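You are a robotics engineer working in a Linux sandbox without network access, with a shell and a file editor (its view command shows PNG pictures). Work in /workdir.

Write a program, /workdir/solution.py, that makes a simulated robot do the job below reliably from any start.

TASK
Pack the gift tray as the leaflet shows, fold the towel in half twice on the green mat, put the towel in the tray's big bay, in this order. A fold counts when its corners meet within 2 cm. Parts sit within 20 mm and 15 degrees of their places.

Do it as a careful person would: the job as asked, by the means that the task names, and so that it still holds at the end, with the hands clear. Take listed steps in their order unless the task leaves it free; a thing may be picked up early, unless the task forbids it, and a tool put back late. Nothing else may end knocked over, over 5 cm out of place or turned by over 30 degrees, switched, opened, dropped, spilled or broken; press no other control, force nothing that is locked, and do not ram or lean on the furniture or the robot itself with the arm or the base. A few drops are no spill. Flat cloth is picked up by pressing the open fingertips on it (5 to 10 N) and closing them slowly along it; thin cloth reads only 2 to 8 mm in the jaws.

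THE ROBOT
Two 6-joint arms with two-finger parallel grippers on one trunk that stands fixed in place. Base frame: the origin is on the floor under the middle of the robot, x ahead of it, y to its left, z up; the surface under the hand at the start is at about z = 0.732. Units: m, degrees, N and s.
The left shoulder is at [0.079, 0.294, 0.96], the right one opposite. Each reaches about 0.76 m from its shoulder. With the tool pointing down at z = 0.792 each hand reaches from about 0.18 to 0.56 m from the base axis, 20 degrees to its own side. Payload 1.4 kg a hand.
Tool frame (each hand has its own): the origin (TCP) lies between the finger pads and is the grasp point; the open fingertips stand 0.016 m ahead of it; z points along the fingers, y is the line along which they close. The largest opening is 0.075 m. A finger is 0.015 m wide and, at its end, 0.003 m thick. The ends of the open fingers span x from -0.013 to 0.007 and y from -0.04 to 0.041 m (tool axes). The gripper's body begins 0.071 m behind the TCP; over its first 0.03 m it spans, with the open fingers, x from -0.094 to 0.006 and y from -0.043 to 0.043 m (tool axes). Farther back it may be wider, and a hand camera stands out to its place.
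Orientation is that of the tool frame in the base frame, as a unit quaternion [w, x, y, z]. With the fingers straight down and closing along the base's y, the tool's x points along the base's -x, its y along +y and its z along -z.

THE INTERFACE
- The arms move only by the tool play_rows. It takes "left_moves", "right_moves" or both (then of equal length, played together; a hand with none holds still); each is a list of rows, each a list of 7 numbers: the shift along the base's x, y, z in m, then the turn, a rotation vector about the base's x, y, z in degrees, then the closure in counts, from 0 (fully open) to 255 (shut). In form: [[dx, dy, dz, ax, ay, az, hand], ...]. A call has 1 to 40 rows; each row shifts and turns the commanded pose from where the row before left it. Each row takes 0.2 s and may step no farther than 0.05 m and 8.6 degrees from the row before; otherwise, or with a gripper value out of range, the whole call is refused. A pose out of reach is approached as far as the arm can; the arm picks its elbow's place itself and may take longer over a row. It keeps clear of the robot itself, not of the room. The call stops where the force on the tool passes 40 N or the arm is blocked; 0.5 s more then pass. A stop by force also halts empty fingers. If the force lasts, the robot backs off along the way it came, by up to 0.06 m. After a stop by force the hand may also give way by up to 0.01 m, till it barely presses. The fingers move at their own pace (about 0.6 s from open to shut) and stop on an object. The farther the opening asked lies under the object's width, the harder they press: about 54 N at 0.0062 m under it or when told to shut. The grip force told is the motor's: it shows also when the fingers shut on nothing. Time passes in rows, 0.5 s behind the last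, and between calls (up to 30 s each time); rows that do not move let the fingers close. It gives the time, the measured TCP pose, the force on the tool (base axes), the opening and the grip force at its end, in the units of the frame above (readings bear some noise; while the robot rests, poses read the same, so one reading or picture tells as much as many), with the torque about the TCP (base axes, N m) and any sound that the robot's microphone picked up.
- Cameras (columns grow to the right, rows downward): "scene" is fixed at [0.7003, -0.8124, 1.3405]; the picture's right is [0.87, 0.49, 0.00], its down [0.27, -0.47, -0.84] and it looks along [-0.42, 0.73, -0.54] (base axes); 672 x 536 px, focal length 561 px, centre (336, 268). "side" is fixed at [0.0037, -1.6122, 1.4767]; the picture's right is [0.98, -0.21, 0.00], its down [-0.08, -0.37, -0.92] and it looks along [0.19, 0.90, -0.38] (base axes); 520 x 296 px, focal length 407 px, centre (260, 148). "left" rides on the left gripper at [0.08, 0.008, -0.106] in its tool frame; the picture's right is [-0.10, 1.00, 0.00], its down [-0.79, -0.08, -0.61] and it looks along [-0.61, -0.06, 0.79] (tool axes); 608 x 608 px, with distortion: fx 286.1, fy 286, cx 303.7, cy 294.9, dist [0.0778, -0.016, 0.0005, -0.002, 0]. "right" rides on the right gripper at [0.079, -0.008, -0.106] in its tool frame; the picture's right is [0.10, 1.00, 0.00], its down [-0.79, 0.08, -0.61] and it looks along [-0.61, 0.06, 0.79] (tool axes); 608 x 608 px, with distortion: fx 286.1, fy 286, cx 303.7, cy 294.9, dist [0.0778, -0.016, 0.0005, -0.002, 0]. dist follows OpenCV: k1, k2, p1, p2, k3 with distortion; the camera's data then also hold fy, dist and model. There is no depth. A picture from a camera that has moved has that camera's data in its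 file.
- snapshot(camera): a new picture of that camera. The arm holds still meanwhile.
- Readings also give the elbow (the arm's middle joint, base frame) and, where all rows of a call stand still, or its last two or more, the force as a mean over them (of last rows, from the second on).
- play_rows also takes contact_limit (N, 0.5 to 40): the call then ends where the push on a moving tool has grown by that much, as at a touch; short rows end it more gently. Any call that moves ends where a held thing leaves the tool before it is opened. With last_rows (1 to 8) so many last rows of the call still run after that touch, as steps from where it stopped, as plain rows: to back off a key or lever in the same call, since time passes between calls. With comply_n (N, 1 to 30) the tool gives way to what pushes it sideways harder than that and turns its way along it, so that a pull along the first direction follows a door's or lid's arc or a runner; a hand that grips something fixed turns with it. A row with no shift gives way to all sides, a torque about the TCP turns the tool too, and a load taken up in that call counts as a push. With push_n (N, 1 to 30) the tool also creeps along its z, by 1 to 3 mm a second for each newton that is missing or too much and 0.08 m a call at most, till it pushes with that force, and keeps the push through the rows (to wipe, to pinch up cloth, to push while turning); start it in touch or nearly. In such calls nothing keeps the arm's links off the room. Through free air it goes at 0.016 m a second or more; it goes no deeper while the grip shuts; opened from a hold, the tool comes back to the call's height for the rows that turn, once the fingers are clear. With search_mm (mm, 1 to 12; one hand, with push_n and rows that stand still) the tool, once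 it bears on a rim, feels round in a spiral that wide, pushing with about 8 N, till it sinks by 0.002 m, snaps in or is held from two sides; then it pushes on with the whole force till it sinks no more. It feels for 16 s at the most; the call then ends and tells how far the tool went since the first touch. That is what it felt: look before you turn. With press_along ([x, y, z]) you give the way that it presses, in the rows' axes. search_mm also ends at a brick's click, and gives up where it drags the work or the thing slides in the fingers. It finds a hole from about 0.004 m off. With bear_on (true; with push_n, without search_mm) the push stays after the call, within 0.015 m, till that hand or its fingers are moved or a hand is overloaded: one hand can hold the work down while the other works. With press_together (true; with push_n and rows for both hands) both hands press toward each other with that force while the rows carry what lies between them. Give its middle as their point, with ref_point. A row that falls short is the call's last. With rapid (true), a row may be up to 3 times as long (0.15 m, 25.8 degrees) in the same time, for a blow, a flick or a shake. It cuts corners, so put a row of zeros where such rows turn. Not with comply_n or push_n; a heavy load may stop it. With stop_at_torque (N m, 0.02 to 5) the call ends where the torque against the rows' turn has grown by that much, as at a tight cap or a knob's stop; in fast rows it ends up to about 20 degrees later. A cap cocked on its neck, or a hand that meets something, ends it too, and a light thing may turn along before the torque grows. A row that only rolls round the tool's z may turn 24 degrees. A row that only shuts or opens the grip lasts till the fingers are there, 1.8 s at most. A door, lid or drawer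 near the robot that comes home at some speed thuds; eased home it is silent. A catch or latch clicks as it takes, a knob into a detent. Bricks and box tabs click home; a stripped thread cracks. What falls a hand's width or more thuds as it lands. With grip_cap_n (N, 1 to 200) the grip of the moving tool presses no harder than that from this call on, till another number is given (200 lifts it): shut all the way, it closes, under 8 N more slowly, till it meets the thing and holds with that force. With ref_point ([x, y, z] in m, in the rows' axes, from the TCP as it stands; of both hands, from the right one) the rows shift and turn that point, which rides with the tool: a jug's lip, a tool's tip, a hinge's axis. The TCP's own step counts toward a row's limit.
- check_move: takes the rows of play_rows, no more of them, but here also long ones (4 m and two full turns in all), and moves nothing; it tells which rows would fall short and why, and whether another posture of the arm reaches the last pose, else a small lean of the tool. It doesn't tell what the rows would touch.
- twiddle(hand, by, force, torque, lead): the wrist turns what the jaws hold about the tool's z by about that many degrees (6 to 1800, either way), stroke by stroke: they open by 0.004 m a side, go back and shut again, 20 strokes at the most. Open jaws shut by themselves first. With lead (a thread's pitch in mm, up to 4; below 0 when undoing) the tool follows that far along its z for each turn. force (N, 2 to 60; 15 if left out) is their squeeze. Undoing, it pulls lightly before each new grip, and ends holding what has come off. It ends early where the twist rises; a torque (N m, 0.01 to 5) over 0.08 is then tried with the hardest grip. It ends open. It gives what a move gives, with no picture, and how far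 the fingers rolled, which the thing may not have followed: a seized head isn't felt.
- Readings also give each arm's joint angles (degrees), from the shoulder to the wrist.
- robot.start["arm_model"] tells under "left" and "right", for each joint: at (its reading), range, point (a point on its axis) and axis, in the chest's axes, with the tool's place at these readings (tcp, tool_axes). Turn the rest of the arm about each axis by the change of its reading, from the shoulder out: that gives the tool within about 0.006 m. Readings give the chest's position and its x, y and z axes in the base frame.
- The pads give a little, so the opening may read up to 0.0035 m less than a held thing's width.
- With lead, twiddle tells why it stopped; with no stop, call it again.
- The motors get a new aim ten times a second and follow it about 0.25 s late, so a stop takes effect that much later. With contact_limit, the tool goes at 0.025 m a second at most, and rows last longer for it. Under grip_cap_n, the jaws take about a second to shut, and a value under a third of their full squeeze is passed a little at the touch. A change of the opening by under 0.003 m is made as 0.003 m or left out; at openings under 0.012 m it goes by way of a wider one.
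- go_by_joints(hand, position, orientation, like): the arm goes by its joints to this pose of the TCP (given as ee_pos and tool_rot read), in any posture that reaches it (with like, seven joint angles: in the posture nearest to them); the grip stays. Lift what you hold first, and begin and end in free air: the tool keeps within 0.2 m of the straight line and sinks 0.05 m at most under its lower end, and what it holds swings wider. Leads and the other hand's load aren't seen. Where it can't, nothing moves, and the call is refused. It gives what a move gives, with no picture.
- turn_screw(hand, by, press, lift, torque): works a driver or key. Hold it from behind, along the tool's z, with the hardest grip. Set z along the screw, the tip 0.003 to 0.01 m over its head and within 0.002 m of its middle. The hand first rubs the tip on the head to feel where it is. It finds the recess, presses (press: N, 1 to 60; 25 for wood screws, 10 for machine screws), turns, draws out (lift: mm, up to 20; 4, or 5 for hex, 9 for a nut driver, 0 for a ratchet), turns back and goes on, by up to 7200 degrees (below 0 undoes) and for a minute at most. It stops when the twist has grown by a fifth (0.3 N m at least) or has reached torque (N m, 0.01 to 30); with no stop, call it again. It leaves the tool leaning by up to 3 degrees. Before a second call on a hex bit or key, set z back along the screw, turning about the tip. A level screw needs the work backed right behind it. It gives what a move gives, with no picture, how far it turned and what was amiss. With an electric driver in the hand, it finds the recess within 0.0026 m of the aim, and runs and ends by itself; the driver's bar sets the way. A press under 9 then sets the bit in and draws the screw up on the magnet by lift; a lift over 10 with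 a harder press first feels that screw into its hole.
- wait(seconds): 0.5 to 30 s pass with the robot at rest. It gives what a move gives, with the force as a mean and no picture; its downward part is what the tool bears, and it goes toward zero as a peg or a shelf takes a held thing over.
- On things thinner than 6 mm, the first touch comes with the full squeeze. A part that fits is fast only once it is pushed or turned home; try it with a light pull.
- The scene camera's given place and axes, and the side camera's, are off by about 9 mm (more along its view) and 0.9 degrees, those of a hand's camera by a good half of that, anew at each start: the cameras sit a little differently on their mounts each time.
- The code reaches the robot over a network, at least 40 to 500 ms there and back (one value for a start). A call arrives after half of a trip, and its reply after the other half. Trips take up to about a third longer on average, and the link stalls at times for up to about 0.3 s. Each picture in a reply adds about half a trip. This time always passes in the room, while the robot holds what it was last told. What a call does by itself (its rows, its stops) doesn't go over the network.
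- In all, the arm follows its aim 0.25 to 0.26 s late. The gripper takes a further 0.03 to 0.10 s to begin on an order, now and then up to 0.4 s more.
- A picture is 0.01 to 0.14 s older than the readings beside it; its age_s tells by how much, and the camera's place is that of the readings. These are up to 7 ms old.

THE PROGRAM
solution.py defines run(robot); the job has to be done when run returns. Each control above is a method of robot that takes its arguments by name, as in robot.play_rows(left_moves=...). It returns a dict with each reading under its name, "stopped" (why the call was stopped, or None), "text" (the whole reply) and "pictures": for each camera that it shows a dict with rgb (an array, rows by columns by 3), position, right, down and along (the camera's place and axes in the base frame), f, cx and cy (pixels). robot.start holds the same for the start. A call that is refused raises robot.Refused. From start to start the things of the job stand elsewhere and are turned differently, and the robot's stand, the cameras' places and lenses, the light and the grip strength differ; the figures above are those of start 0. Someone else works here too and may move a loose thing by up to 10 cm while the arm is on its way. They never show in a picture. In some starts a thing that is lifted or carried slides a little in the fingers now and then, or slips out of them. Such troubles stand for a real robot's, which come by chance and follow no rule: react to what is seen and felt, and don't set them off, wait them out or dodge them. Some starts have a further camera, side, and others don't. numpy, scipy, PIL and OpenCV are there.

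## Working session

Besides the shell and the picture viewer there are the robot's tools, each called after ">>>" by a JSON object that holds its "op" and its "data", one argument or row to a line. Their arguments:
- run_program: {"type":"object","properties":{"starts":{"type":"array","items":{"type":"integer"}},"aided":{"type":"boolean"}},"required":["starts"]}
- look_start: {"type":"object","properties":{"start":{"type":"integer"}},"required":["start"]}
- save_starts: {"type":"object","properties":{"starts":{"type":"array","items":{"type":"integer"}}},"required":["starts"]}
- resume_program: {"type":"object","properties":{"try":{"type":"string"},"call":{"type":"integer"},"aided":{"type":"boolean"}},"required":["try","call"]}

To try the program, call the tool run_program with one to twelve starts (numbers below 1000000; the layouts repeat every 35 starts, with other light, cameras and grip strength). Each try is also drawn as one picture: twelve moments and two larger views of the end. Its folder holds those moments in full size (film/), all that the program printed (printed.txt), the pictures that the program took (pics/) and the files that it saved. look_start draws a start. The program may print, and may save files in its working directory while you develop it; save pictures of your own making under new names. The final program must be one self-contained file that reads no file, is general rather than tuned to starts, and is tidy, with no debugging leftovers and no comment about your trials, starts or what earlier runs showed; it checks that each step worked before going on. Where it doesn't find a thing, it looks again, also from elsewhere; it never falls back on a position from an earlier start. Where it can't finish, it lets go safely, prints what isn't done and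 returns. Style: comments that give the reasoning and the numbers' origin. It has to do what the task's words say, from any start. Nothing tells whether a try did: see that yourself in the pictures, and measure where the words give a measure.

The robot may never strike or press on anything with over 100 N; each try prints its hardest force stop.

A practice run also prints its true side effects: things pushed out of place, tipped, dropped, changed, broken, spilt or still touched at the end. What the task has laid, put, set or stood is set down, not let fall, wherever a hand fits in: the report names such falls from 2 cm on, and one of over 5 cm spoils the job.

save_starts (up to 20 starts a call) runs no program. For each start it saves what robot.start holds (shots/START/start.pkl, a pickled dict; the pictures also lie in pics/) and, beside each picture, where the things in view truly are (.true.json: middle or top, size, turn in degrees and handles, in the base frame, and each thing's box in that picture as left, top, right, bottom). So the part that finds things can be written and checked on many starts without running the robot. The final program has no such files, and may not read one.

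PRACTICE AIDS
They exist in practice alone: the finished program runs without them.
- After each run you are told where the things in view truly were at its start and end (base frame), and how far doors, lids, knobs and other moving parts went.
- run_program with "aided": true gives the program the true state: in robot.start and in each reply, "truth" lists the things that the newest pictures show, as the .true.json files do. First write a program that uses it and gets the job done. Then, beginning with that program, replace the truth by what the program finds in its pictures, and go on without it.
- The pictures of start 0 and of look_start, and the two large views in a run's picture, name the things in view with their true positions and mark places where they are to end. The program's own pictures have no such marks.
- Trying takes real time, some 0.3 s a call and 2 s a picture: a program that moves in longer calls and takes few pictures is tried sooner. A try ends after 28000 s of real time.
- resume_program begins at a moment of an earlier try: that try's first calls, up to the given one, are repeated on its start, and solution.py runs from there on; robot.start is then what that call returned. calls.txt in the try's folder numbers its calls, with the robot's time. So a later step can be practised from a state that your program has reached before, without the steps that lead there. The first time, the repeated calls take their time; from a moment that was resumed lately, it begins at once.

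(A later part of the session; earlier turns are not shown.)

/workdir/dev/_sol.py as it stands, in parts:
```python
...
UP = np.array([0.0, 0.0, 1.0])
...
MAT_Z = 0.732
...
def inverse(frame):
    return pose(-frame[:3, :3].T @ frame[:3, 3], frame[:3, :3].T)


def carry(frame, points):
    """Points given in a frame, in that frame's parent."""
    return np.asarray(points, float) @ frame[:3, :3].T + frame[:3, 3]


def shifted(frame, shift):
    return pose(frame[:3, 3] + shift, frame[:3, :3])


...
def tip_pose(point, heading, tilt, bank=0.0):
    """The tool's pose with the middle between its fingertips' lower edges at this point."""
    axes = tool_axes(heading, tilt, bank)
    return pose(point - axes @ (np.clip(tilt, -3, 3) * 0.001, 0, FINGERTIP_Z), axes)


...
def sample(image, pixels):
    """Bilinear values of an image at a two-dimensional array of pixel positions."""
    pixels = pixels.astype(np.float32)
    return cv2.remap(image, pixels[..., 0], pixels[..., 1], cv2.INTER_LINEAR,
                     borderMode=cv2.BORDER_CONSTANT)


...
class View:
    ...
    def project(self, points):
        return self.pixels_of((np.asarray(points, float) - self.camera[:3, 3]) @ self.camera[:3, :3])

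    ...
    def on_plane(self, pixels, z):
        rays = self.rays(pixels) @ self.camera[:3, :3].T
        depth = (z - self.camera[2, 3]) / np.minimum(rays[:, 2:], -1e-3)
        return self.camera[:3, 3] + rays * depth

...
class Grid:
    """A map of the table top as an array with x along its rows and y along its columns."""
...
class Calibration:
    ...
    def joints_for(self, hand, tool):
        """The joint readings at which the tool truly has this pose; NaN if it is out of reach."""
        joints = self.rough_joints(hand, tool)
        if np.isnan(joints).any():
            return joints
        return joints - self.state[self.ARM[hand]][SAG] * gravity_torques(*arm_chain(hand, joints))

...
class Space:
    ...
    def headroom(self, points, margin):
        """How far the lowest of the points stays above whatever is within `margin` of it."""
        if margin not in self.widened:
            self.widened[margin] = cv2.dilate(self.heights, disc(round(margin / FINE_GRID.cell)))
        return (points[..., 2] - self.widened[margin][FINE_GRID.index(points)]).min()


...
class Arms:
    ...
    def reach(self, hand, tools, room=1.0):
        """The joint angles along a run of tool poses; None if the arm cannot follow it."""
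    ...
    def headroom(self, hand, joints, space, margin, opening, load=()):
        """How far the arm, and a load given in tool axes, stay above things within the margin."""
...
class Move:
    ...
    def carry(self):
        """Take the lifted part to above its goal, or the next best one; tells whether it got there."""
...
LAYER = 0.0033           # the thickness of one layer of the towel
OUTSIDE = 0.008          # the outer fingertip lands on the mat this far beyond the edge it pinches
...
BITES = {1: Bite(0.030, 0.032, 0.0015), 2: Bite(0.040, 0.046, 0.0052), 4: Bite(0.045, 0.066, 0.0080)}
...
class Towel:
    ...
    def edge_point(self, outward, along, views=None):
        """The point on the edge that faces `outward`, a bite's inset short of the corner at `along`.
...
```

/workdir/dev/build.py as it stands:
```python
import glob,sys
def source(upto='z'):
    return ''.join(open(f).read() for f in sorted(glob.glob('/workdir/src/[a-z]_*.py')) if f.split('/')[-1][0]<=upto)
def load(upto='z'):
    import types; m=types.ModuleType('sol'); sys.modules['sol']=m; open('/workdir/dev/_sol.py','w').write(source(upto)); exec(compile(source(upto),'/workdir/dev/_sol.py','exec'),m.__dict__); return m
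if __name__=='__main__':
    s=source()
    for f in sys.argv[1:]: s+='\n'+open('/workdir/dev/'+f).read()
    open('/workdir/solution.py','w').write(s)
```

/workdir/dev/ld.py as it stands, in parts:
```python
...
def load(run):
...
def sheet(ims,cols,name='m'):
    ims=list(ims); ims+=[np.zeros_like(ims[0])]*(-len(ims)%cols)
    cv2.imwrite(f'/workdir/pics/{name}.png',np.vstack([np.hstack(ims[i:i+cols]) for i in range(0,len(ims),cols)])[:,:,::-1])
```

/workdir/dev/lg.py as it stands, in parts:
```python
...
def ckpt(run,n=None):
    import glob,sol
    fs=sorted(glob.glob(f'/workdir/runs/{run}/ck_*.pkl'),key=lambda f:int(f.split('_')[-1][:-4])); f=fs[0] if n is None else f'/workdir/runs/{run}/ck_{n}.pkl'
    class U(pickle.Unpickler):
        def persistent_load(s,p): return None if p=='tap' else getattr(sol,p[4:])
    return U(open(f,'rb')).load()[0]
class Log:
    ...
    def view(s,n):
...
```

```bash
cd /workdir; cat src/b_calib.py
```

```text
# ---------------------------------------------------------------------------------------------
# Pictures
# ---------------------------------------------------------------------------------------------

def sample(image, pixels):
    """Bilinear values of an image at a two-dimensional array of pixel positions."""
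    pixels = pixels.astype(np.float32)
    return cv2.remap(image, pixels[..., 0], pixels[..., 1], cv2.INTER_LINEAR,
                     borderMode=cv2.BORDER_CONSTANT)


def disc(radius):
    return cv2.getStructuringElement(cv2.MORPH_ELLIPSE, (2 * radius + 1, 2 * radius + 1))


def grown(mask, radius):
    return cv2.dilate(mask.astype(np.uint8), disc(radius)) > 0


def opened(mask, radius):
    return cv2.morphologyEx(mask.astype(np.uint8), cv2.MORPH_OPEN, disc(radius)) > 0


def fill_hull(image, pixels, value):
    hull = cv2.convexHull(np.round(np.clip(pixels, -3e4, 3e4) * 16).astype(np.int32))
    cv2.fillConvexPoly(image, hull, value, cv2.LINE_8, 4)


def outline_points(colours, inside, outside, least_area):
    """Points, to a fraction of a pixel, where a region of one kind borders on another."""
    inside = opened(inside, 1).astype(np.uint8)
    height, width = inside.shape
    steps = np.arange(-4, 4.01, 0.5)
    found = [np.zeros((0, 2))]
    for contour in cv2.findContours(inside, cv2.RETR_LIST, cv2.CHAIN_APPROX_NONE)[0]:
        if cv2.contourArea(contour) < least_area:
            continue
        points = contour[:, 0].astype(float)
        along = unit(np.roll(points, -5, 0) - np.roll(points, 5, 0))
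        points, normals = points[::3], np.c_[-along[::3, 1], along[::3, 0]]
        keep = (points.min(1) > 7) & (points[:, 0] < width - 8) & (points[:, 1] < height - 8)
        beside = np.round(points + 5 * normals).astype(int)
        keep[keep] = outside[beside[keep, 1], beside[keep, 0]]
        points, normals = points[keep], normals[keep]
        if not len(points):
            continue
        # The edge lies where the share of the inner colour along the normal adds up to.
        values = sample(colours, points[:, None] + normals[:, None] * steps[:, None])
        outer = values[:, -2:].mean(1)
        step = values[:, :2].mean(1) - outer
        share = np.einsum("nkc,nc->nk", values - outer[:, None], step)
        share = np.clip(share / ((step ** 2).sum(1)[:, None] + 1e-6), 0, 1)
        found.append(points + normals * (share.sum(1) * 0.5 - 4.25)[:, None])
    return np.vstack(found)


class View:
    """One picture with its lens and its place; for a hand camera also the arm's state."""

    def __init__(self, picture, hand=None, joints=None, slack=None, opening=None):
        self.rgb = picture["rgb"]
        self.height, self.width = self.rgb.shape[:2]
        self.focus = np.array([picture["f"], picture.get("fy", picture["f"])], float)
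        self.centre = np.array([picture["cx"], picture["cy"]], float)
        self.distortion = np.array(picture.get("dist", np.zeros(5)), float)
        u, _, v = np.linalg.svd(np.array([picture[k] for k in ("right", "down", "along")]).T)
        self.camera = pose(picture["position"], u @ v)
        self.hand, self.joints, self.slack, self.opening = hand, joints, slack, opening
        self.tool = None
        self.clear = np.ones((self.height, self.width), bool)    # not hidden by the own hand

    def classify(self, gains):
        """Sort the pixels by colour shares, which shade and exposure leave alone."""
        self.colours = cv2.GaussianBlur(self.rgb.astype(np.float32), (0, 0), 1.0)
        self.colours = self.colours * gains.astype(np.float32) + 4     # 4 calms the dark pixels
        self.brightness = self.colours.sum(2)
        self.shares = self.colours / self.brightness[..., None]
        self.steps = np.hypot(*np.gradient(np.log(self.brightness)))      # per pixel
        r, g, b = np.moveaxis(self.shares, 2, 0)
        self.green = (g - r > 0.04) & (g - b > 0.02)
        self.wood = (g - b > 0.075) & (r - g > 0.035) & (g - b < 0.14 + 0.6 * (r - g))
        self.table = (r - g > 0.05) & (g - b < 0.045)
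        self.blue = (b - r > 0.07) & (b > g)

    def pixels_of(self, local):
        """Pixels of points in the camera's frame; those behind it land far outside."""
        x, y = np.moveaxis(local[..., :2] / np.maximum(local[..., 2:], 1e-4), -1, 0)
        k1, k2, p1, p2, k3 = self.distortion
        r2 = np.minimum(x * x + y * y, 2.6)      # the lens model ends at the picture's corners
        radial = 1 + r2 * (k1 + r2 * (k2 + r2 * k3))
        xc, yc = np.clip(x, -1.6, 1.6), np.clip(y, -1.6, 1.6)
        bent = np.stack([x * radial + 2 * p1 * xc * yc + p2 * (r2 + 2 * xc * xc),
                         y * radial + p1 * (r2 + 2 * yc * yc) + 2 * p2 * xc * yc], -1)
        return bent * self.focus + self.centre

    def project(self, points):
        return self.pixels_of((np.asarray(points, float) - self.camera[:3, 3]) @ self.camera[:3, :3])

    def depths(self, points):
        return (np.asarray(points, float) - self.camera[:3, 3]) @ self.camera[:3, 2]

    def shows(self, point):
        """How large things look at this point (1/m); 0 if it is out of sight."""
        column, row = np.round(self.project(point)).astype(int)
        inside = 20 < column < self.width - 20 and 20 < row < self.height - 20
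        return 1 / np.linalg.norm(point - self.camera[:3, 3]) if inside and self.clear[row, column] else 0.0

    def rays(self, pixels):
        """Directions through pixels, in the camera's frame, scaled to a depth of 1."""
        pixels = np.asarray(pixels, float).reshape(-1, 2)
        rays = np.c_[(pixels - self.centre) / self.focus, np.ones(len(pixels))]
        for _ in range(6):
            rays[:, :2] += (pixels - self.pixels_of(rays)) / self.focus / 1.1
        return rays

    def on_plane(self, pixels, z):
        rays = self.rays(pixels) @ self.camera[:3, :3].T
        depth = (z - self.camera[2, 3]) / np.minimum(rays[:, 2:], -1e-3)
        return self.camera[:3, 3] + rays * depth

    def mask_hand(self, mount):
        """Mark what the fingers and the gripper's body hide."""
        hidden = np.zeros((self.height, self.width), np.uint8)
        to_camera = inverse(mount)
        for side in (-1, 1):
            finger = self.pixels_of(carry(to_camera, finger_points(self.opening, side)))
            for first in range(0, len(finger) - 1, 3):
                fill_hull(hidden, finger[first:first + 4].reshape(-1, 2), 1)
        # Everything below the fingers' bases in the picture is the gripper, or of no use.
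        edge = [(FINGER_NEAR_X, y, -0.053) for y in np.linspace(-0.11, 0.11, 12)]
        below = np.vstack([self.pixels_of(carry(to_camera, edge)),
                           [(2 * self.width, 2 * self.height), (-self.width, 2 * self.height)]])
        cv2.fillPoly(hidden, [np.round(below).astype(np.int32)], 1)
        self.clear = ~grown(hidden, 3)

    def fixture_edges(self):
        """Rays along the outlines of the mat and of the tray."""
        table = self.table & self.clear
        mat = outline_points(self.colours, self.green & self.clear, table, 300)
        tray = outline_points(self.colours, self.wood & self.clear,
                              table | (self.green & self.clear), 3000)
        return self.rays(mat), self.rays(tray)


class Grid:
    """A map of the table top as an array with x along its rows and y along its columns."""

    def __init__(self, low, high, cell):
        self.low, self.cell = np.array(low, float), cell
        xs, ys = (np.arange(a, b, cell) for a, b in zip(low, high))
        self.points = np.stack(np.meshgrid(xs, ys, indexing="ij"), -1)
        self.shape = self.points.shape[:2]

    def lookup(self, view, z):
        """The pixel of every cell at height z."""
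        return view.project(np.dstack([self.points, np.full(self.shape, z)]))

    def gather(self, views, z, layer):
        """Per cell, the sum over the views of layer(view) where the cell is in sight."""
        return sum(sample((layer(view) * view.clear).astype(np.float32), self.lookup(view, z))
                   for view in views)

    def index(self, points):
        cells = np.round((np.asarray(points)[..., :2] - self.low) / self.cell).astype(int)
        return (np.clip(cells[..., 0], 0, self.shape[0] - 1),
                np.clip(cells[..., 1], 0, self.shape[1] - 1))

    def local(self, frame):
        """The cells' x and y in a frame that lies flat."""
        return (self.points - frame[:2, 3]) @ frame[:2, :2]


TABLE_GRID = Grid((0.0, -0.95), (1.0, 0.85), 0.005)


def find_rectangle(evidence, half, yaws=range(-88, 92, 4)):
    """The place (x, y, yaw) of a rectangle of known size with most evidence in it, least around."""
    border = 0.025
    reach = int(np.linalg.norm(half + border) / TABLE_GRID.cell) + 1
    offsets = np.stack(np.mgrid[-reach:reach + 1, -reach:reach + 1], -1) * TABLE_GRID.cell
    best = (-math.inf, None)
    for yaw in yaws:
        outside = (np.abs(offsets @ rot_z(yaw)[:2, :2]) - half).max(-1)
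        inside, around = outside <= 0, (outside > 0) & (outside <= border)
        score = cv2.filter2D(np.clip(evidence, -1, 1).astype(np.float32), -1,
                             (inside / inside.sum() - around / around.sum() / 2).astype(np.float32),
                             borderType=cv2.BORDER_CONSTANT)
        cell = np.unravel_index(score.argmax(), score.shape)
        if score[cell] > best[0]:
            best = (score[cell], np.append(TABLE_GRID.points[cell], yaw))
    return best[1]


# ---------------------------------------------------------------------------------------------
# Calibration
# ---------------------------------------------------------------------------------------------

# Per arm: joint offsets (degrees), sag (degrees per N m), turn (degrees) and shift (mm) of its
# base, turn and shift of the camera on its mount. Typical values and spreads of this robot:
OFFSET, SAG, BASE_TURN, BASE_SHIFT = slice(0, 6), slice(6, 12), slice(12, 15), slice(15, 18)
MOUNT_TURN, MOUNT_SHIFT, MOUNT = slice(18, 21), slice(21, 24), slice(18, 24)
ARM_TYPICAL = np.array([0] * 6 + [0, 0.04, 0.1, 0.65, 1.0, 0] + [0, -0.8, 0] + [0] * 9, float)
ARM_SPREAD = np.array([0.8, 1.2, 1.2, 2.5, 2.0, 1.2] + [0.01, 0.08, 0.15, 0.5, 0.6, 0.5]
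                      + [0.3, 0.5, 0.3] + [8, 4, 4] + [0.6] * 3 + [5, 5, 9], float)
BACKLASH = np.array([0.12, 0.07, 0.03, 0.02, 0.04, 0.03])    # degrees that a joint trails
JOINT_SCATTER = 0.06    # degrees per joint that this model leaves unexplained
EDGE_NOISE = 1.2        # px; far above the scatter, as neighbouring edge points err together


def nominal_mount(hand):
    """The hand camera's pose in the tool frame, as the robot's description gives it."""
    side = MIRROR[hand]
    along = unit(np.array([-0.609, 0.060 * side, 0.791]))
    right = unit(np.cross(along, np.cross([0.098 * side, 0.995, 0.0], along)))
    return pose((0.0795, -0.0077 * side, -0.1063), np.c_[right, np.cross(along, right), along])


def moved_mount(hand, change):
    mount = nominal_mount(hand)
    return pose(mount[:3, 3] + change[3:] * 1e-3, rotation(change[:3]) @ mount[:3, :3])


def fit_mount(hand, views):
    """Find the camera on its mount from the outline of the open fingers in its own pictures.

    Averaged over the views, the background is a coloured blur and the fingers stay dark grey.
    Returns the mount's turn and shift, and their covariance.
    """
    view = views[0]
    image = np.mean([3 * v.colours.max(2) - 2 * v.colours.min(2) for v in views], axis=0)
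    image = np.log(image).astype(np.float32)
    starts, ends = [], []
    for side in (-1, 1):
        finger = finger_points(OPEN, side)
        # Round the silhouette: up the near outer edge, over the tip, down the far inner edge.
        line = np.vstack([finger[10::-1, 0], finger[:1, 3], finger[:7, 2]])[::side]
        for a, b in zip(line, line[1:]):
            count = 1 + int(np.linalg.norm(b - a) / 0.002)
            starts += [a + (b - a) * (k + 0.4) / count for k in range(count)]
            ends += [a + (b - a) * (k + 0.6) / count for k in range(count)]

    def outline(change):
        to_camera = inverse(moved_mount(hand, change))
        a, b = (view.pixels_of(carry(to_camera, points)) for points in (starts, ends))
        along = unit(b - a)
        return (a + b) / 2, np.c_[-along[:, 1], along[:, 0]]

    def contrast(shift):
        points, normals = outline(np.r_[0, 0, 0, shift])
        values = sample(image, points[:, None] + normals[:, None] * np.array([[-4], [4]]))
        return np.clip(values[:, 1] - values[:, 0], -0.5, 0.5).mean()

    # The mount is mostly off along the view, so search that way farthest.
    axes = nominal_mount(hand)[:3, :3]
    shifts = itertools.product(np.arange(-15, 16, 2.5), np.arange(-15, 16, 2.5), range(-28, 29, 4))
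    change = np.r_[0, 0, 0, max((axes @ shift for shift in shifts), key=contrast)]
    prior = np.diag(ARM_SPREAD[MOUNT] ** -2)
    for reach in (7, 5, 3, 2, 2):
        points, normals = outline(change)
        steps = np.arange(-reach, reach + 0.01, 0.5)
        rise = np.diff(np.exp(sample(image, points[:, None] + normals[:, None] * steps[:, None])))
        weights = np.maximum(rise - 0.4 * rise.max(1, keepdims=True), 0) + 1e-9
        misses = weights @ (steps[1:] - 0.25) / weights.sum(1)
        slopes = np.array([((outline(change + 0.01 * e)[0] - points) * normals).sum(1) / 0.01
                           for e in np.eye(6)]).T
        trust = 1 / (1 + (2 * misses / reach) ** 2) / 2.0 ** 2
        information = slopes.T @ (slopes * trust[:, None]) + prior
        change = change + np.linalg.solve(information, slopes.T @ (trust * misses) - prior @ change)
    return change, np.linalg.inv(information)


def outline_misses(camera, rays, place, half, heights):
    """By how many pixels rays pass outside the silhouette of an upright box at (x, y, yaw)."""
    rays = rays @ camera[:3, :3].T
    sides = []
    for z in heights:
        depth = (z - camera[2, 3]) / np.minimum(rays[:, 2:], -1e-3)
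        local = (camera[:2, 3] + rays[:, :2] * depth - place[:2]) @ rot_z(place[2])[:2, :2]
        sides.append(np.c_[local - half, -local - half] / depth)
    return 286 * np.min(sides, axis=0).max(1)


class Calibration:
    """What is known of both arms' errors and of where the mat and the tray lie.

    Every picture that shows their outlines refines it, as in a Kalman filter.
    """
    ARM = {"left": slice(0, 24), "right": slice(24, 48)}
    MAT, TRAY = slice(48, 51), slice(51, 54)      # x and y in mm, yaw in degrees

    def __init__(self):
        self.state = np.r_[ARM_TYPICAL, ARM_TYPICAL, np.zeros(6)]
        self.covariance = np.diag(np.r_[ARM_SPREAD, ARM_SPREAD, [40, 40, 8] * 2] ** 2)

    def place(self, which):
        return self.state[which] * (1e-3, 1e-3, 1)

    @property
    def mat(self):
        x, y, yaw = self.place(self.MAT)
        return flat_pose(x, y, MAT_Z, yaw)

    @property
    def tray(self):
        x, y, yaw = self.place(self.TRAY)
        return flat_pose(x, y, TRAY_FLOOR_Z, yaw)

    def reset(self, which, values, covariance):
        self.state[which] = values
        self.covariance[which, :] = self.covariance[:, which] = 0
        self.covariance[which, which] = covariance

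    def set_mount(self, hand, change, covariance):
        first = self.ARM[hand].start
        self.reset(slice(first + MOUNT.start, first + MOUNT.stop), change, covariance)

    def mount(self, hand):
        return moved_mount(hand, self.state[self.ARM[hand]][MOUNT])

    def base(self, hand):
        errors = self.state[self.ARM[hand]]
        turn = rotation(errors[BASE_TURN])
        return pose(ARM_BASE[hand] - turn @ ARM_BASE[hand] + errors[BASE_SHIFT] * 1e-3, turn)

    def joint_errors(self, hand, joints):
        errors = self.state[self.ARM[hand]]
        return errors[OFFSET] + errors[SAG] * gravity_torques(*arm_chain(hand, joints))

    def true_tool(self, hand, joints, slack=0.0):
        """Where the tool truly is at these joint readings."""
        true_joints = joints + self.joint_errors(hand, joints) + slack
        return self.base(hand) @ arm_chain(hand, true_joints)[0]

    def rough_joints(self, hand, tools):
        """For an array of tool poses, the joint readings, leaving out the arm's sag."""
        return solve_arm(hand, inverse(self.base(hand)) @ tools) - self.state[self.ARM[hand]][OFFSET]

    def joints_for(self, hand, tool):
        """The joint readings at which the tool truly has this pose; NaN if it is out of reach."""
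        joints = self.rough_joints(hand, tool)
        if np.isnan(joints).any():
            return joints
        return joints - self.state[self.ARM[hand]][SAG] * gravity_torques(*arm_chain(hand, joints))

    def locate(self, view, scatter=0.0):
        view.tool = self.true_tool(view.hand, view.joints, view.slack + scatter)
        view.camera = view.tool @ self.mount(view.hand)

    def camera_slopes(self, view):
        """How each error of the arm turns (degrees) and shifts (mm) the view's camera."""
        chain = arm_chain(view.hand, view.joints)

        def turns(axes, points):
            return np.c_[axes, np.cross(axes, view.camera[:3, 3] - points) * math.radians(1e3)].T

        def shifts(axes):
            return np.c_[np.zeros((3, 3)), axes].T

        joints, tool = turns(chain[2], chain[1]), view.tool[:3, :3].T
        return np.hstack([joints, joints * gravity_torques(*chain),
                          turns(np.eye(3), ARM_BASE[view.hand]), shifts(np.eye(3)),
                          turns(tool, view.camera[:3, 3]), shifts(tool)])

    def misses(self, view, edges, change=np.zeros(12)):
        """Misses of the mat's and the tray's outline, after a change of camera and places."""
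        camera = pose(view.camera[:3, 3] + change[3:6] * 1e-3,
                      rotation(change[:3]) @ view.camera[:3, :3])
        mat, tray = (self.place(which) + step * (1e-3, 1e-3, 1)
                     for which, step in ((self.MAT, change[6:9]), (self.TRAY, change[9:])))
        return (outline_misses(camera, edges[0], mat, MAT_HALF, [MAT_Z]),
                outline_misses(camera, edges[1], tray, TRAY_HALF, [TABLE_Z, TRAY_TOP_Z]))

    def refine(self, views, tolerances, with_tray=True, expected=None):
        """Fit the state to the outlines in the views, with ever tighter tolerances (px).

        The state is expected to be as it is, unless told otherwise. Returns the remaining misses
        on the mat and on the tray.
        """
        edges = [(mat, tray if with_tray else tray[:0]) for mat, tray in map(View.fixture_edges, views)]
        size = len(self.state)
        estimate = np.r_[self.state, np.zeros(6 * len(views))]
        before = estimate if expected is None else np.r_[expected, estimate[size:]]
        prior = np.eye(len(before)) / JOINT_SCATTER ** 2
        prior[:size, :size] = np.linalg.inv(self.covariance)
        for tolerance in tolerances:
            information, pull = prior.copy(), prior @ (before - estimate)
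            for k, view in enumerate(views):
                own = slice(size + 6 * k, size + 6 * k + 6)
                self.locate(view, estimate[own])
                misses = np.concatenate(self.misses(view, edges[k]))
                slopes = np.array([np.concatenate(self.misses(view, edges[k], 0.01 * e)) - misses
                                   for e in np.eye(12)]).T / 0.01
                trust = 1 / (1 + (misses / tolerance) ** 2) ** 2
                trust /= max(EDGE_NOISE, tolerance / 2) ** 2
                link = np.zeros((12, len(before)))
                link[:6, self.ARM[view.hand]] = self.camera_slopes(view)
                link[:6, own] = link[:6, self.ARM[view.hand]][:, OFFSET]
                link[6:, self.MAT.start:size] = np.eye(6)
                information += link.T @ (slopes.T @ (slopes * trust[:, None])) @ link
                pull -= link.T @ (slopes.T @ (trust * misses))
            estimate = estimate + np.linalg.solve(information, pull)
            self.state = estimate[:size].copy()
        self.covariance = np.linalg.inv(information)[:size, :size]
        for k, view in enumerate(views):
            self.locate(view, estimate[size + 6 * k:size + 6 * k + 6])
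        misses = [self.misses(view, edge) for view, edge in zip(views, edges)]
        return [np.abs(np.concatenate(kind)) for kind in zip(*misses)]
```

```bash
cd /workdir; cat dev/lg.py dev/ld.py dev/sub.py; ls runs/025_start3 runs/025_start3/pics | head -60; cat dev/t_tw4.py
```

```text
from ld import *
import io
def ckpt(run,n=None):
    import glob,sol
    fs=sorted(glob.glob(f'/workdir/runs/{run}/ck_*.pkl'),key=lambda f:int(f.split('_')[-1][:-4])); f=fs[0] if n is None else f'/workdir/runs/{run}/ck_{n}.pkl'
    class U(pickle.Unpickler):
        def persistent_load(s,p): return None if p=='tap' else getattr(sol,p[4:])
    return U(open(f,'rb')).load()[0]
class Log:
    def __init__(s,run):
        s.d=pickle.load(open(f'/workdir/runs/{run}/log.pkl','rb')); s.L=s.d['log']; s.sc=ckpt(run); s.arms=s.sc.arms; s.parts={p.name:p for p in s.sc.parts}
        s.byn={e['n']:k for k,e in enumerate(s.L)}
    def view(s,n):
        e=s.e=s.L[s.byn[n]]
        if 'state' in e: s.arms.calibration.state=e['state'].copy()
        v=s.arms.prepare(View(e['pic'],e['cam'],e['joints'],e['slack'],e['opening']))
        if 'camera' in e:
            v.camera,v.tool=e['camera'],e['tool']
            for p in s.sc.parts: p.pose=e['poses'][p.name]
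        m=s.d['T'].get('green mat'); s.G=s.arms.calibration.mat@inverse(flat_pose(*m['top'][:2],MAT_Z,wrap(m['yaw']+90,180))) if m else None
        return v
    def truth(s,name):
        n=NAMES[list(s.parts).index(name)]; t=next((t for t in s.e['truth'] if t['name']==n),None)
        return None if t is None else s.G@flat_pose(*t['centre'][:2],t['foot_top_z'][0],t['yaw']+(90 if 'slide' in n else 0))
import os; os.environ['OMP_NUM_THREADS']='1'
import build,pickle,time; build.load('y'); from sol import *
np.set_printoptions(linewidth=220,suppress=True,precision=4)
class FakeRobot:
    def __init__(s,start): s.start=start
def load(run):
    d=pickle.load(open(f'/workdir/runs/{run}/log.pkl','rb')); arms=Arms(FakeRobot(d['log'][0]['read']))
    arms.calibration.state=d['state']; arms.calibration.covariance=d['cov']; arms.gains=d['gains']; V=[]
    for e in d['log']:
        if e['cam'] in HANDS: v=arms.prepare(View(e['pic'],e['cam'],e['joints'],e['slack'],e['opening']))
        else: v=View(e['pic']); v.classify(np.ones(3))
        v.e=e; V.append(v)
    m=d['T'].get('green mat'); G=arms.calibration.mat@inverse(flat_pose(*m['top'][:2],MAT_Z,wrap(m['yaw']+90,180))) if m else None
    return arms,V,d,G
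NAMES=['blue left-foot slide','blue right-foot slide','soap bar','nail brush','bubble bath']
def crop(v,c,size,out=300,img=None):
    u=v.project(np.array([c]))[0]; z=((c-v.camera[:3,3])@v.camera[:3,2]); k=out/(size*286/z*(1+.5*np.sum(((u-v.centre)/286)**2)))
    M=np.array([[k,0,out/2-k*u[0]],[0,k,out/2-k*u[1]]]); return cv2.warpAffine(v.rgb if img is None else img,M,(out,out),flags=cv2.INTER_CUBIC),M
def sheet(ims,cols,name='m'):
    ims=list(ims); ims+=[np.zeros_like(ims[0])]*(-len(ims)%cols)
    cv2.imwrite(f'/workdir/pics/{name}.png',np.vstack([np.hstack(ims[i:i+cols]) for i in range(0,len(ims),cols)])[:,:,::-1])
def sub(f,*pairs):
    f='/workdir/'+f; s=open(f).read()
    for a,b in zip(pairs[::2],pairs[1::2]):
        assert s.count(a)==1,(f,a,s.count(a)); s=s.replace(a,b)
    open(f,'w').write(s)
runs/025_start3:
calls.txt
ck_42.pkl
ck_69.pkl
ck_89.pkl
film
film.png
log.pkl
out.txt
pics
printed.txt
solution.py

runs/025_start3/pics:
000_left.json
000_left.png
000_right.json
000_right.png
000_scene.json
000_scene.png
000_side.json
000_side.png
005_left.json
005_left.png
007_left.json
007_left.png
010_left.json
010_left.png
012_left.json
012_left.png
015_left.json
015_left.png
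017_left.json
017_left.png
020_left.json
020_left.png
022_left.json
022_left.png
026_right.json
026_right.png
028_right.json
028_right.png
031_right.json
031_right.png
034_right.json
034_right.png
036_right.json
036_right.png
039_right.json
039_right.png
041_right.json
041_right.png
046_left.json
046_left.png
048_left.json
048_left.png
051_left.json
051_left.png
053_left.json
053_left.png
from t_plan import *
import sol
sol.find_edge=lambda *a:None
for s in (0,34,11,3,1,2,12,18,7,26,5,21,19,23):
    sc=setup(s); arms=sc.arms; c=arms.calibration
    for p in sc.parts: p.pose=c.tray@flat_pose(*p.place,0,p.turns[0])
    T=Towel(sc); T.frame=c.mat@flat_pose(-.003,-.003,.0027,3.5); txt=''; t0=time.time()
    def d(t,hd0):
        R=t[:3,:3]; z=R[:,2]; y=R[:,1]; return '(z %.2f %.2f yz %.2f)'%(z[0],z[1],y[2])
    try:
        for o,cs,sk,h in (((1,0),{'right':(0,-1),'left':(0,1)},range(0,50,5),.055),((0,1),{'left':(-1,0)},[0],.08)):
            o=np.array(o)
            for hand,al in cs.items():
                a,k=T.pinch_pose(hand,o,al,sk); b=T.landing_pose(hand,o,al,a,k,h); txt+=' %s k%d %s->%s'%(hand[0],k,d(a,0),d(b,0))
                if arms.route(hand,arms.reach(hand,[shifted(a,.05*UP)])[0],T.space,OPEN) is None: txt+=' NOROUTE'
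            T.frame=shifted(T.frame,-T.frame[:3,:2]@o*((T.half@o)/2-.012)+T.layers*LAYER/2*UP); T.half=T.half*(1-o/2); T.layers*=2
        a,k=T.pinch_pose('right',np.array((0,-1)),(-1,0),[0]); txt+=' S'+d(a,0)
        for pt in ((-.085,.09,.205),(-.085,.09,.155),(.045,.07,.03)): txt+=d(T.hanging_pose(carry(c.tray,pt),90),0)
    except Trouble as e: txt+=' !!! '+str(e)
    print(s,c.mat[:2,3],txt,'%.1fs'%(time.time()-t0))
```

```bash
cd /workdir/dev; cat > tl.py <<'E'
from lg import *
class TLog(Log):
    def __init__(s,run):
        s.d=pickle.load(open(f'/workdir/runs/{run}/log.pkl','rb')); s.L=s.d['log']; o=ckpt(run); s.sc=getattr(o,'scene',o); s.arms=s.sc.arms; s.parts={p.name:p for p in s.sc.parts}
        s.byn={e['n']:k for k,e in enumerate(s.L)}
    def corners(s):
        t=next((t for t in s.e['truth'] if t['name']=='towel'),None)
        return None if t is None else carry(s.G,np.array(t.get('own_corners') or t['corners']))
    def later(s): return [e['n'] for e in s.L if 'camera' in e]
def rect(s,v,z,low=(-.19,-.25),high=(.19,.25),cell=.001,img=None):
    g=Grid(low,high,cell); P=carry(s.arms.calibration.mat,np.dstack([g.points,np.full(g.shape,z-MAT_Z)]))
    im=sample(v.rgb if img is None else img,v.project(P)); im=np.ascontiguousarray(im)
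    c=s.corners()
    if c is not None:
        for k,p in enumerate(c):
            q=v.on_plane(v.project(p[None]),z)[0]; l=(carry(inverse(s.arms.calibration.mat),q)[:2]-low)/cell
            cv2.circle(im,(int(round(l[1])),int(round(l[0]))),2,[(255,0,0),(255,255,0),(255,0,255),(0,255,255)][k],-1)
    return np.ascontiguousarray(im[::-1,::-1])
E
python3 - <<'E'
from tl import *
ims=[]
for run in ('025_start0','025_start18','025_start5'):
    s=TLog(run); ns=s.later(); print(run,[(n,s.L[s.byn[n]]['cam']) for n in ns])
    ns=[n for n in ns if n>=s.later()[0]][:4]
    for n in ns:
        v=s.view(n); im=rect(s,v,.736); cv2.putText(im,'%s %d %s'%(run[4:],n,v.hand),(5,15),0,.5,(255,255,0)); ims.append(im)
sheet(ims,4)
E
```

```text
025_start0 [(37, 'left'), (40, 'right'), (42, 'right'), (44, 'left'), (60, 'left'), (63, 'right'), (65, 'right'), (67, 'left'), (78, 'right'), (79, 'left'), (88, 'left'), (91, 'right'), (94, 'left'), (103, 'left'), (111, 'right'), (113, 'right')]
025_start18 [(36, 'left'), (39, 'right'), (41, 'right'), (43, 'left'), (52, 'right'), (53, 'left'), (62, 'left'), (65, 'right'), (68, 'left'), (77, 'left'), (85, 'right'), (88, 'right')]
025_start5 [(36, 'left'), (38, 'left'), (40, 'right'), (42, 'left'), (51, 'right'), (52, 'left'), (61, 'left'), (64, 'right'), (67, 'left'), (69, 'left'), (71, 'left'), (73, 'left'), (75, 'left'), (77, 'left'), (79, 'left'), (81, 'left'), (83, 'left'), (85, 'left'), (87, 'left'), (89, 'left')]
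```

View /workdir/pics/m.png

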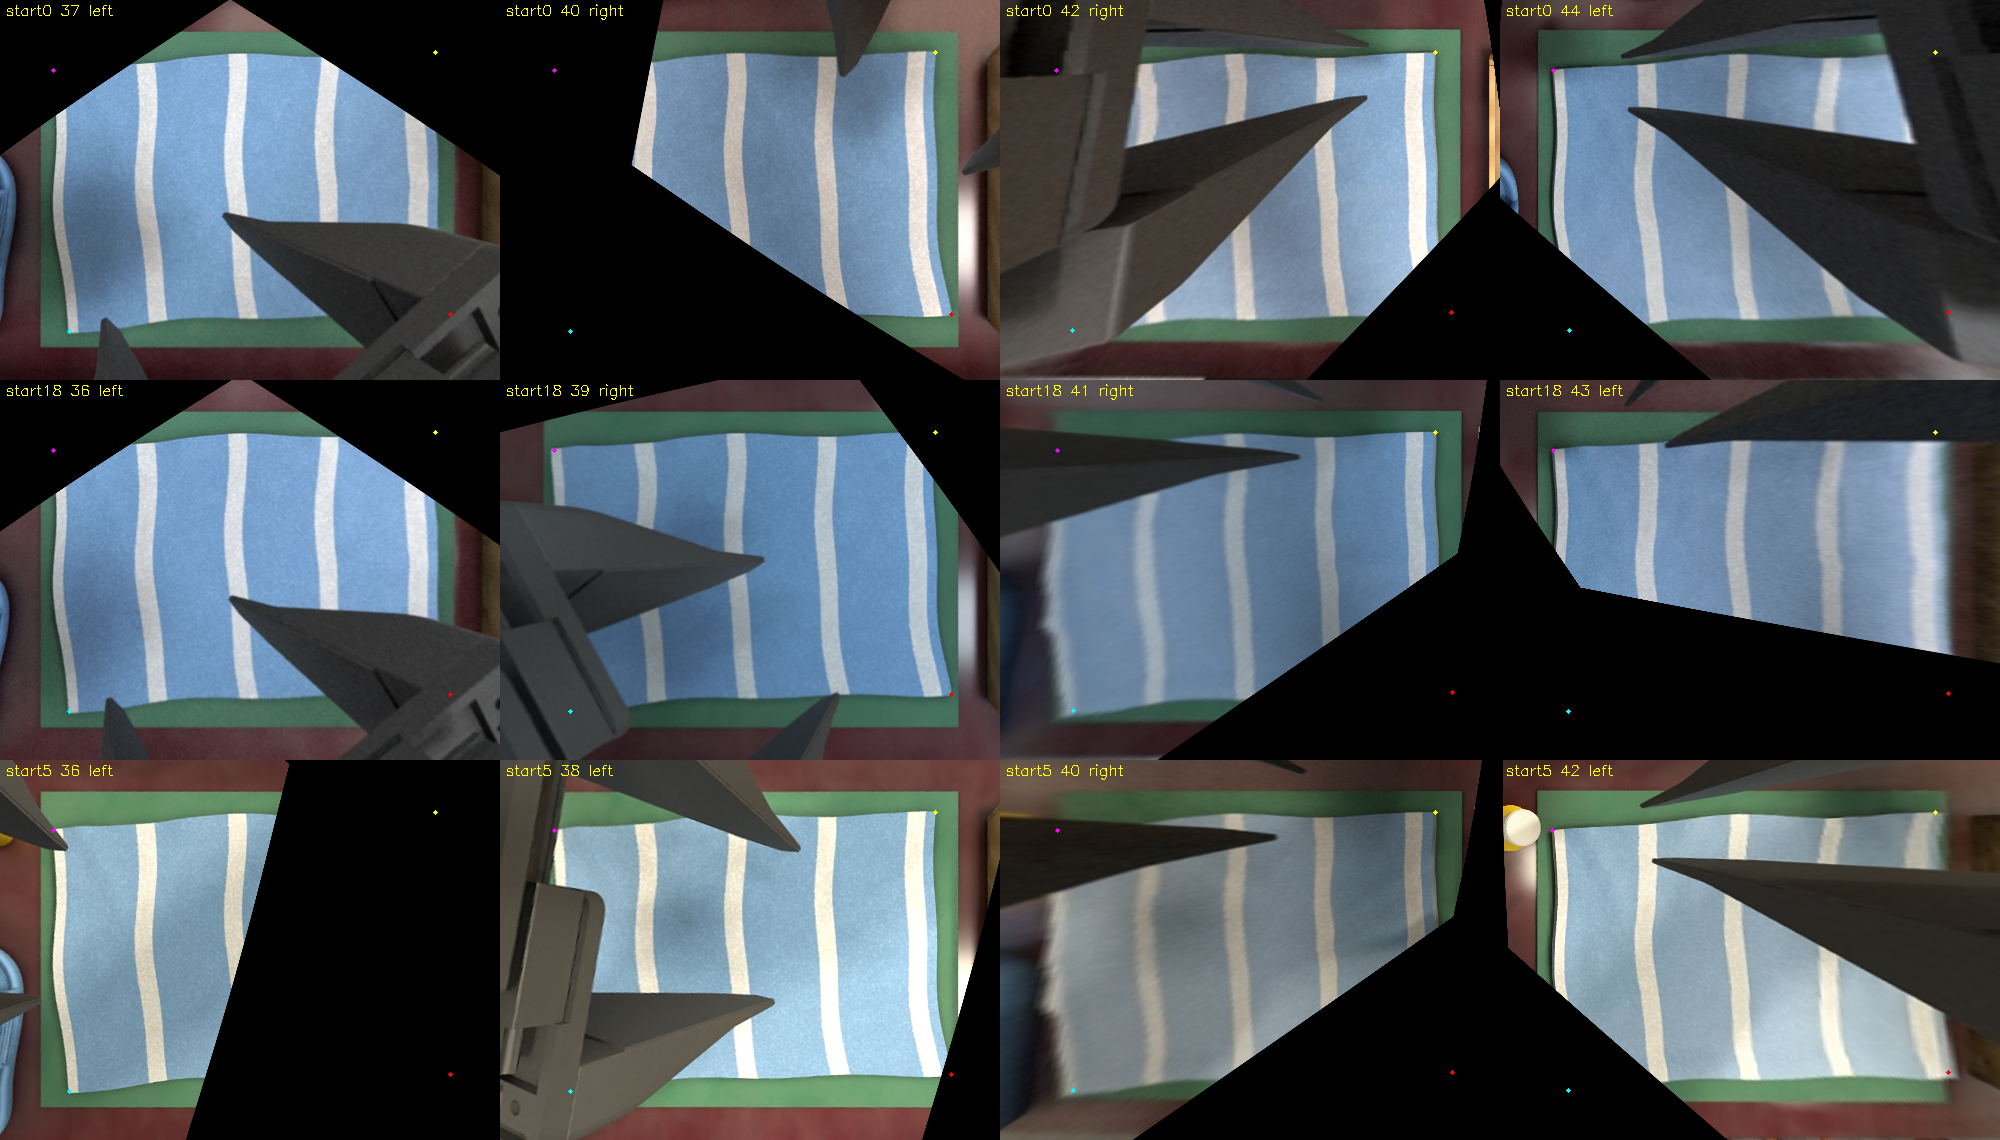

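```bash
cd /workdir/dev; python3 - <<'E'
from tl import *
for run,n in (('025_start0',113),('025_start18',88)):
    T=ckpt(run,n); arms=T.arms; outward,along=np.array((0,-1)),(-1,0); hand='right'
    opening, side = BITES[T.layers].opening, np.cross(along, outward)
    point, bank = T.edge_point(outward, along), math.degrees(math.asin(T.layers * LAYER / opening))
    print(carry(inverse(arms.calibration.mat),point),carry(inverse(arms.calibration.tray),point),bank)
    closing=T.frame[:3,:2]@outward
    for tilt in range(-24,45,8):
        tool = tip_pose(point + (OUTSIDE - opening / 2) * closing,math.degrees(math.atan2(closing[1], closing[0])) + 90 * side, tilt, side * bank)
        path=arms.reach(hand,[shifted(tool,h*UP) for h in (0,.008,.05)],room=3)
        print(tilt,tool[:3,0].round(2),path is not None and [arms.headroom(hand,j,T.space,m,opening).round(4) if 1 else 0 for j,m in zip(path[1:],(.004,.01))],arms.calibration.joints_for(hand,tool).round())
s=TLog('025_start5'); ims=[]
for n in (61,64,67,69):
    v=s.view(n); im=rect(s,v,.737); ims.append(im)
    ims.append(rect(s,v,.737,img=np.uint8(np.dstack([v.table|v.wood,v.green,v.blue])*200*v.clear[...,None])))
sheet(ims,4)
E
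```

```text
[-0.0857 -0.2314  0.0076] [-0.0858  0.1942  0.0046] 11.536959032815487
-24 [-0.91 -0.05  0.41] [np.float64(-0.0262), np.float64(0.0158)] [ -1.  40. 120.  44.  79.  -3.]
-16 [-0.96 -0.05  0.28] [np.float64(-0.0262), np.float64(0.0158)] [ -1.  32. 128.  35.  78.  -4.]
-8 [-0.99 -0.05  0.14] [np.float64(-0.026), np.float64(0.016)] [ -2.  25. 136.  26.  78.  -5.]
0 [-1.   -0.05  0.  ] [np.float64(-0.0257), np.float64(0.0163)] [ -2.  19. 143.  17.  77.  -5.]
8 [-0.99 -0.05 -0.14] [np.float64(-0.1582), np.float64(-0.124)] [ -3.  13. 151.   8.  76.  -6.]
16 [-0.96 -0.05 -0.28] [np.float64(-0.1828), np.float64(-0.1409)] [ -4.   7. 159.  -2.  75.  -7.]
24 [-0.91 -0.05 -0.41] [np.float64(-0.2011), np.float64(-0.1591)] [ -5.   3. 167. -14.  74.  -7.]
32 [-0.85 -0.05 -0.53] False [ -6.   1. 175. -28.  72.  -8.]
40 [-0.76 -0.04 -0.64] False [ -9.   9. 183. -52.  69.  -9.]
[-0.0803 -0.2283  0.0076] [-0.0809  0.1972  0.0046] 11.536959032815487
-24 [-0.91 -0.01  0.41] [np.float64(-0.0262), np.float64(0.0158)] [-1. 58. 81. 67. 79.  0.]
-16 [-0.96 -0.01  0.28] [np.float64(-0.0262), np.float64(0.0158)] [-1. 50. 92. 55. 79.  0.]
-8 [-0.99 -0.01  0.14] [np.float64(-0.026), np.float64(0.016)] [ -1.  43. 103.  44.  79.   0.]
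0 [-1.   -0.01  0.  ] [np.float64(-0.0256), np.float64(0.0164)] [ -1.  37. 113.  33.  79.  -0.]
8 [-0.99 -0.01 -0.14] [np.float64(-0.0259), np.float64(0.0161)] [ -1.  31. 122.  21.  79.  -0.]
16 [-0.96 -0.01 -0.28] [np.float64(-0.026), np.float64(0.016)] [ -1.  26. 131.   9.  78.  -0.]
24 [-0.91 -0.01 -0.41] [np.float64(-0.026), np.float64(0.016)] [ -1.  22. 140.  -5.  78.  -0.]
32 [-0.85 -0.01 -0.53] [np.float64(-0.0259), np.float64(0.0161)] [ -1.  20. 149. -19.  78.  -0.]
40 [-0.77 -0.01 -0.64] [np.float64(-0.0256), np.float64(0.0164)] [ -1.  21. 157. -37.  78.  -0.]<stdin>:4: DeprecationWarning: Arrays of 2-dimensional vectors are deprecated. Use arrays of 3-dimensional vectors instead. (deprecated in NumPy 2.0)
```

View /workdir/pics/m.png

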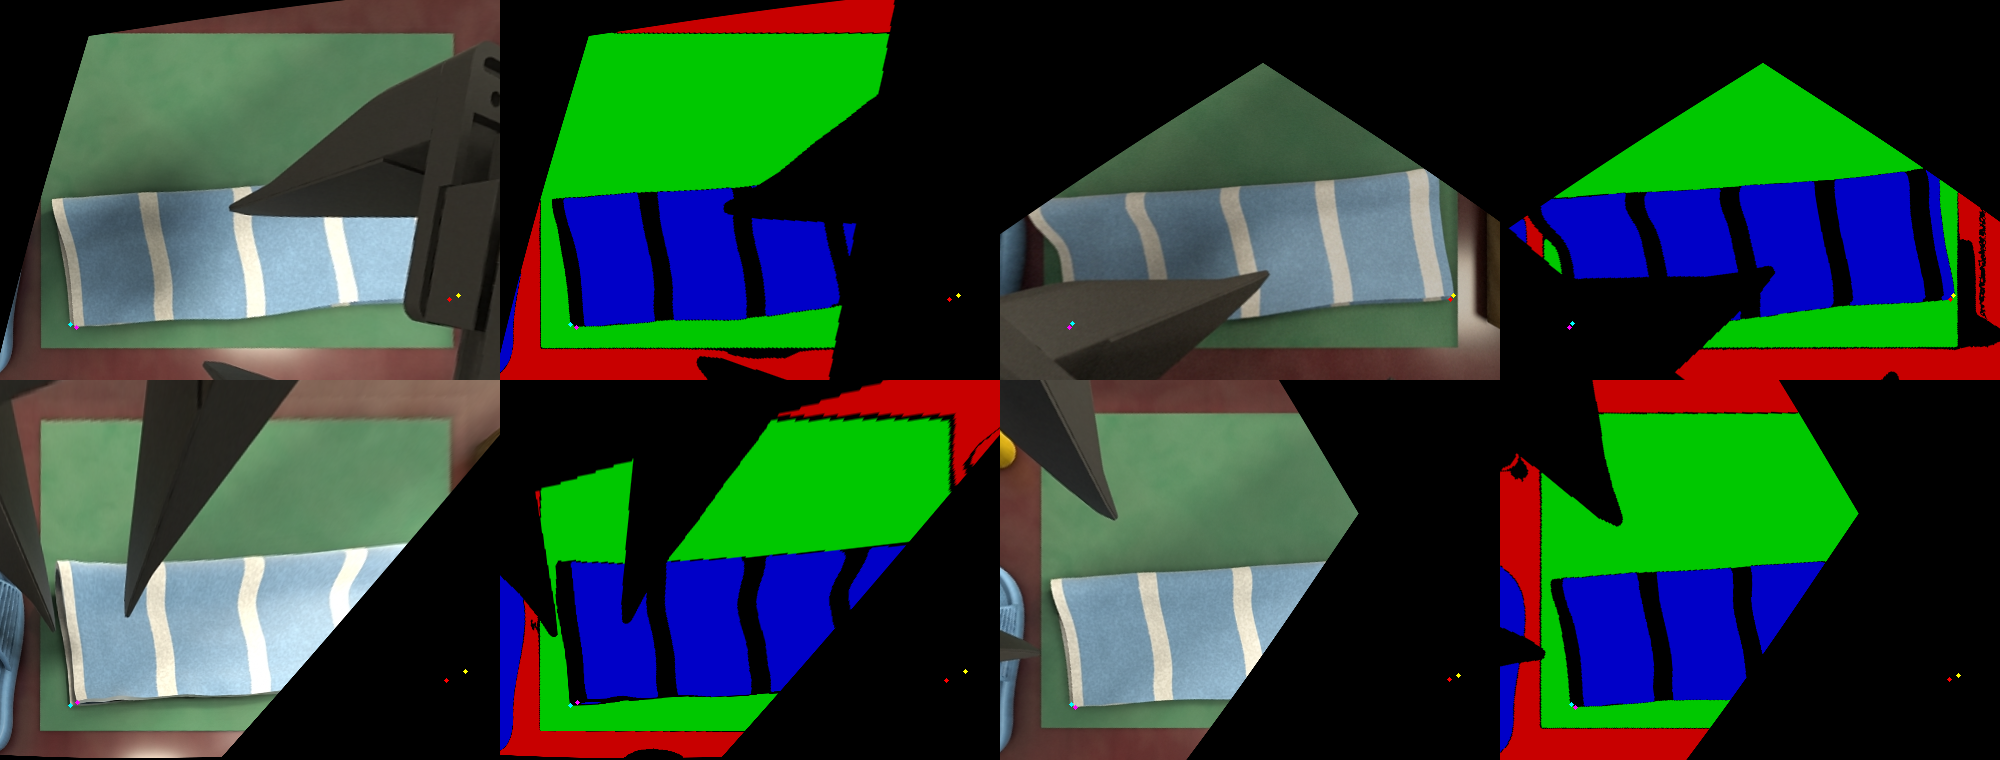

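```bash
cd /workdir/dev; python3 - <<'E'
from tl import *
ims=[]
for run,ns in (('025_start18',(52,53,77,85)),('025_start0',(78,79,103,111))):
    s=TLog(run)
    for n in ns:
        v=s.view(n); im=v.rgb.copy(); c=s.corners()
        for k,u in enumerate(v.project(c)): cv2.circle(im,tuple(int(x) for x in np.clip(u,-99,999)),3,[(255,0,0),(255,255,0),(255,0,255),(0,255,255)][k],-1)
        ims.append(cv2.resize(im,(480,480),interpolation=cv2.INTER_AREA))
sheet(ims,4)
E
```

```text
(no output)
```

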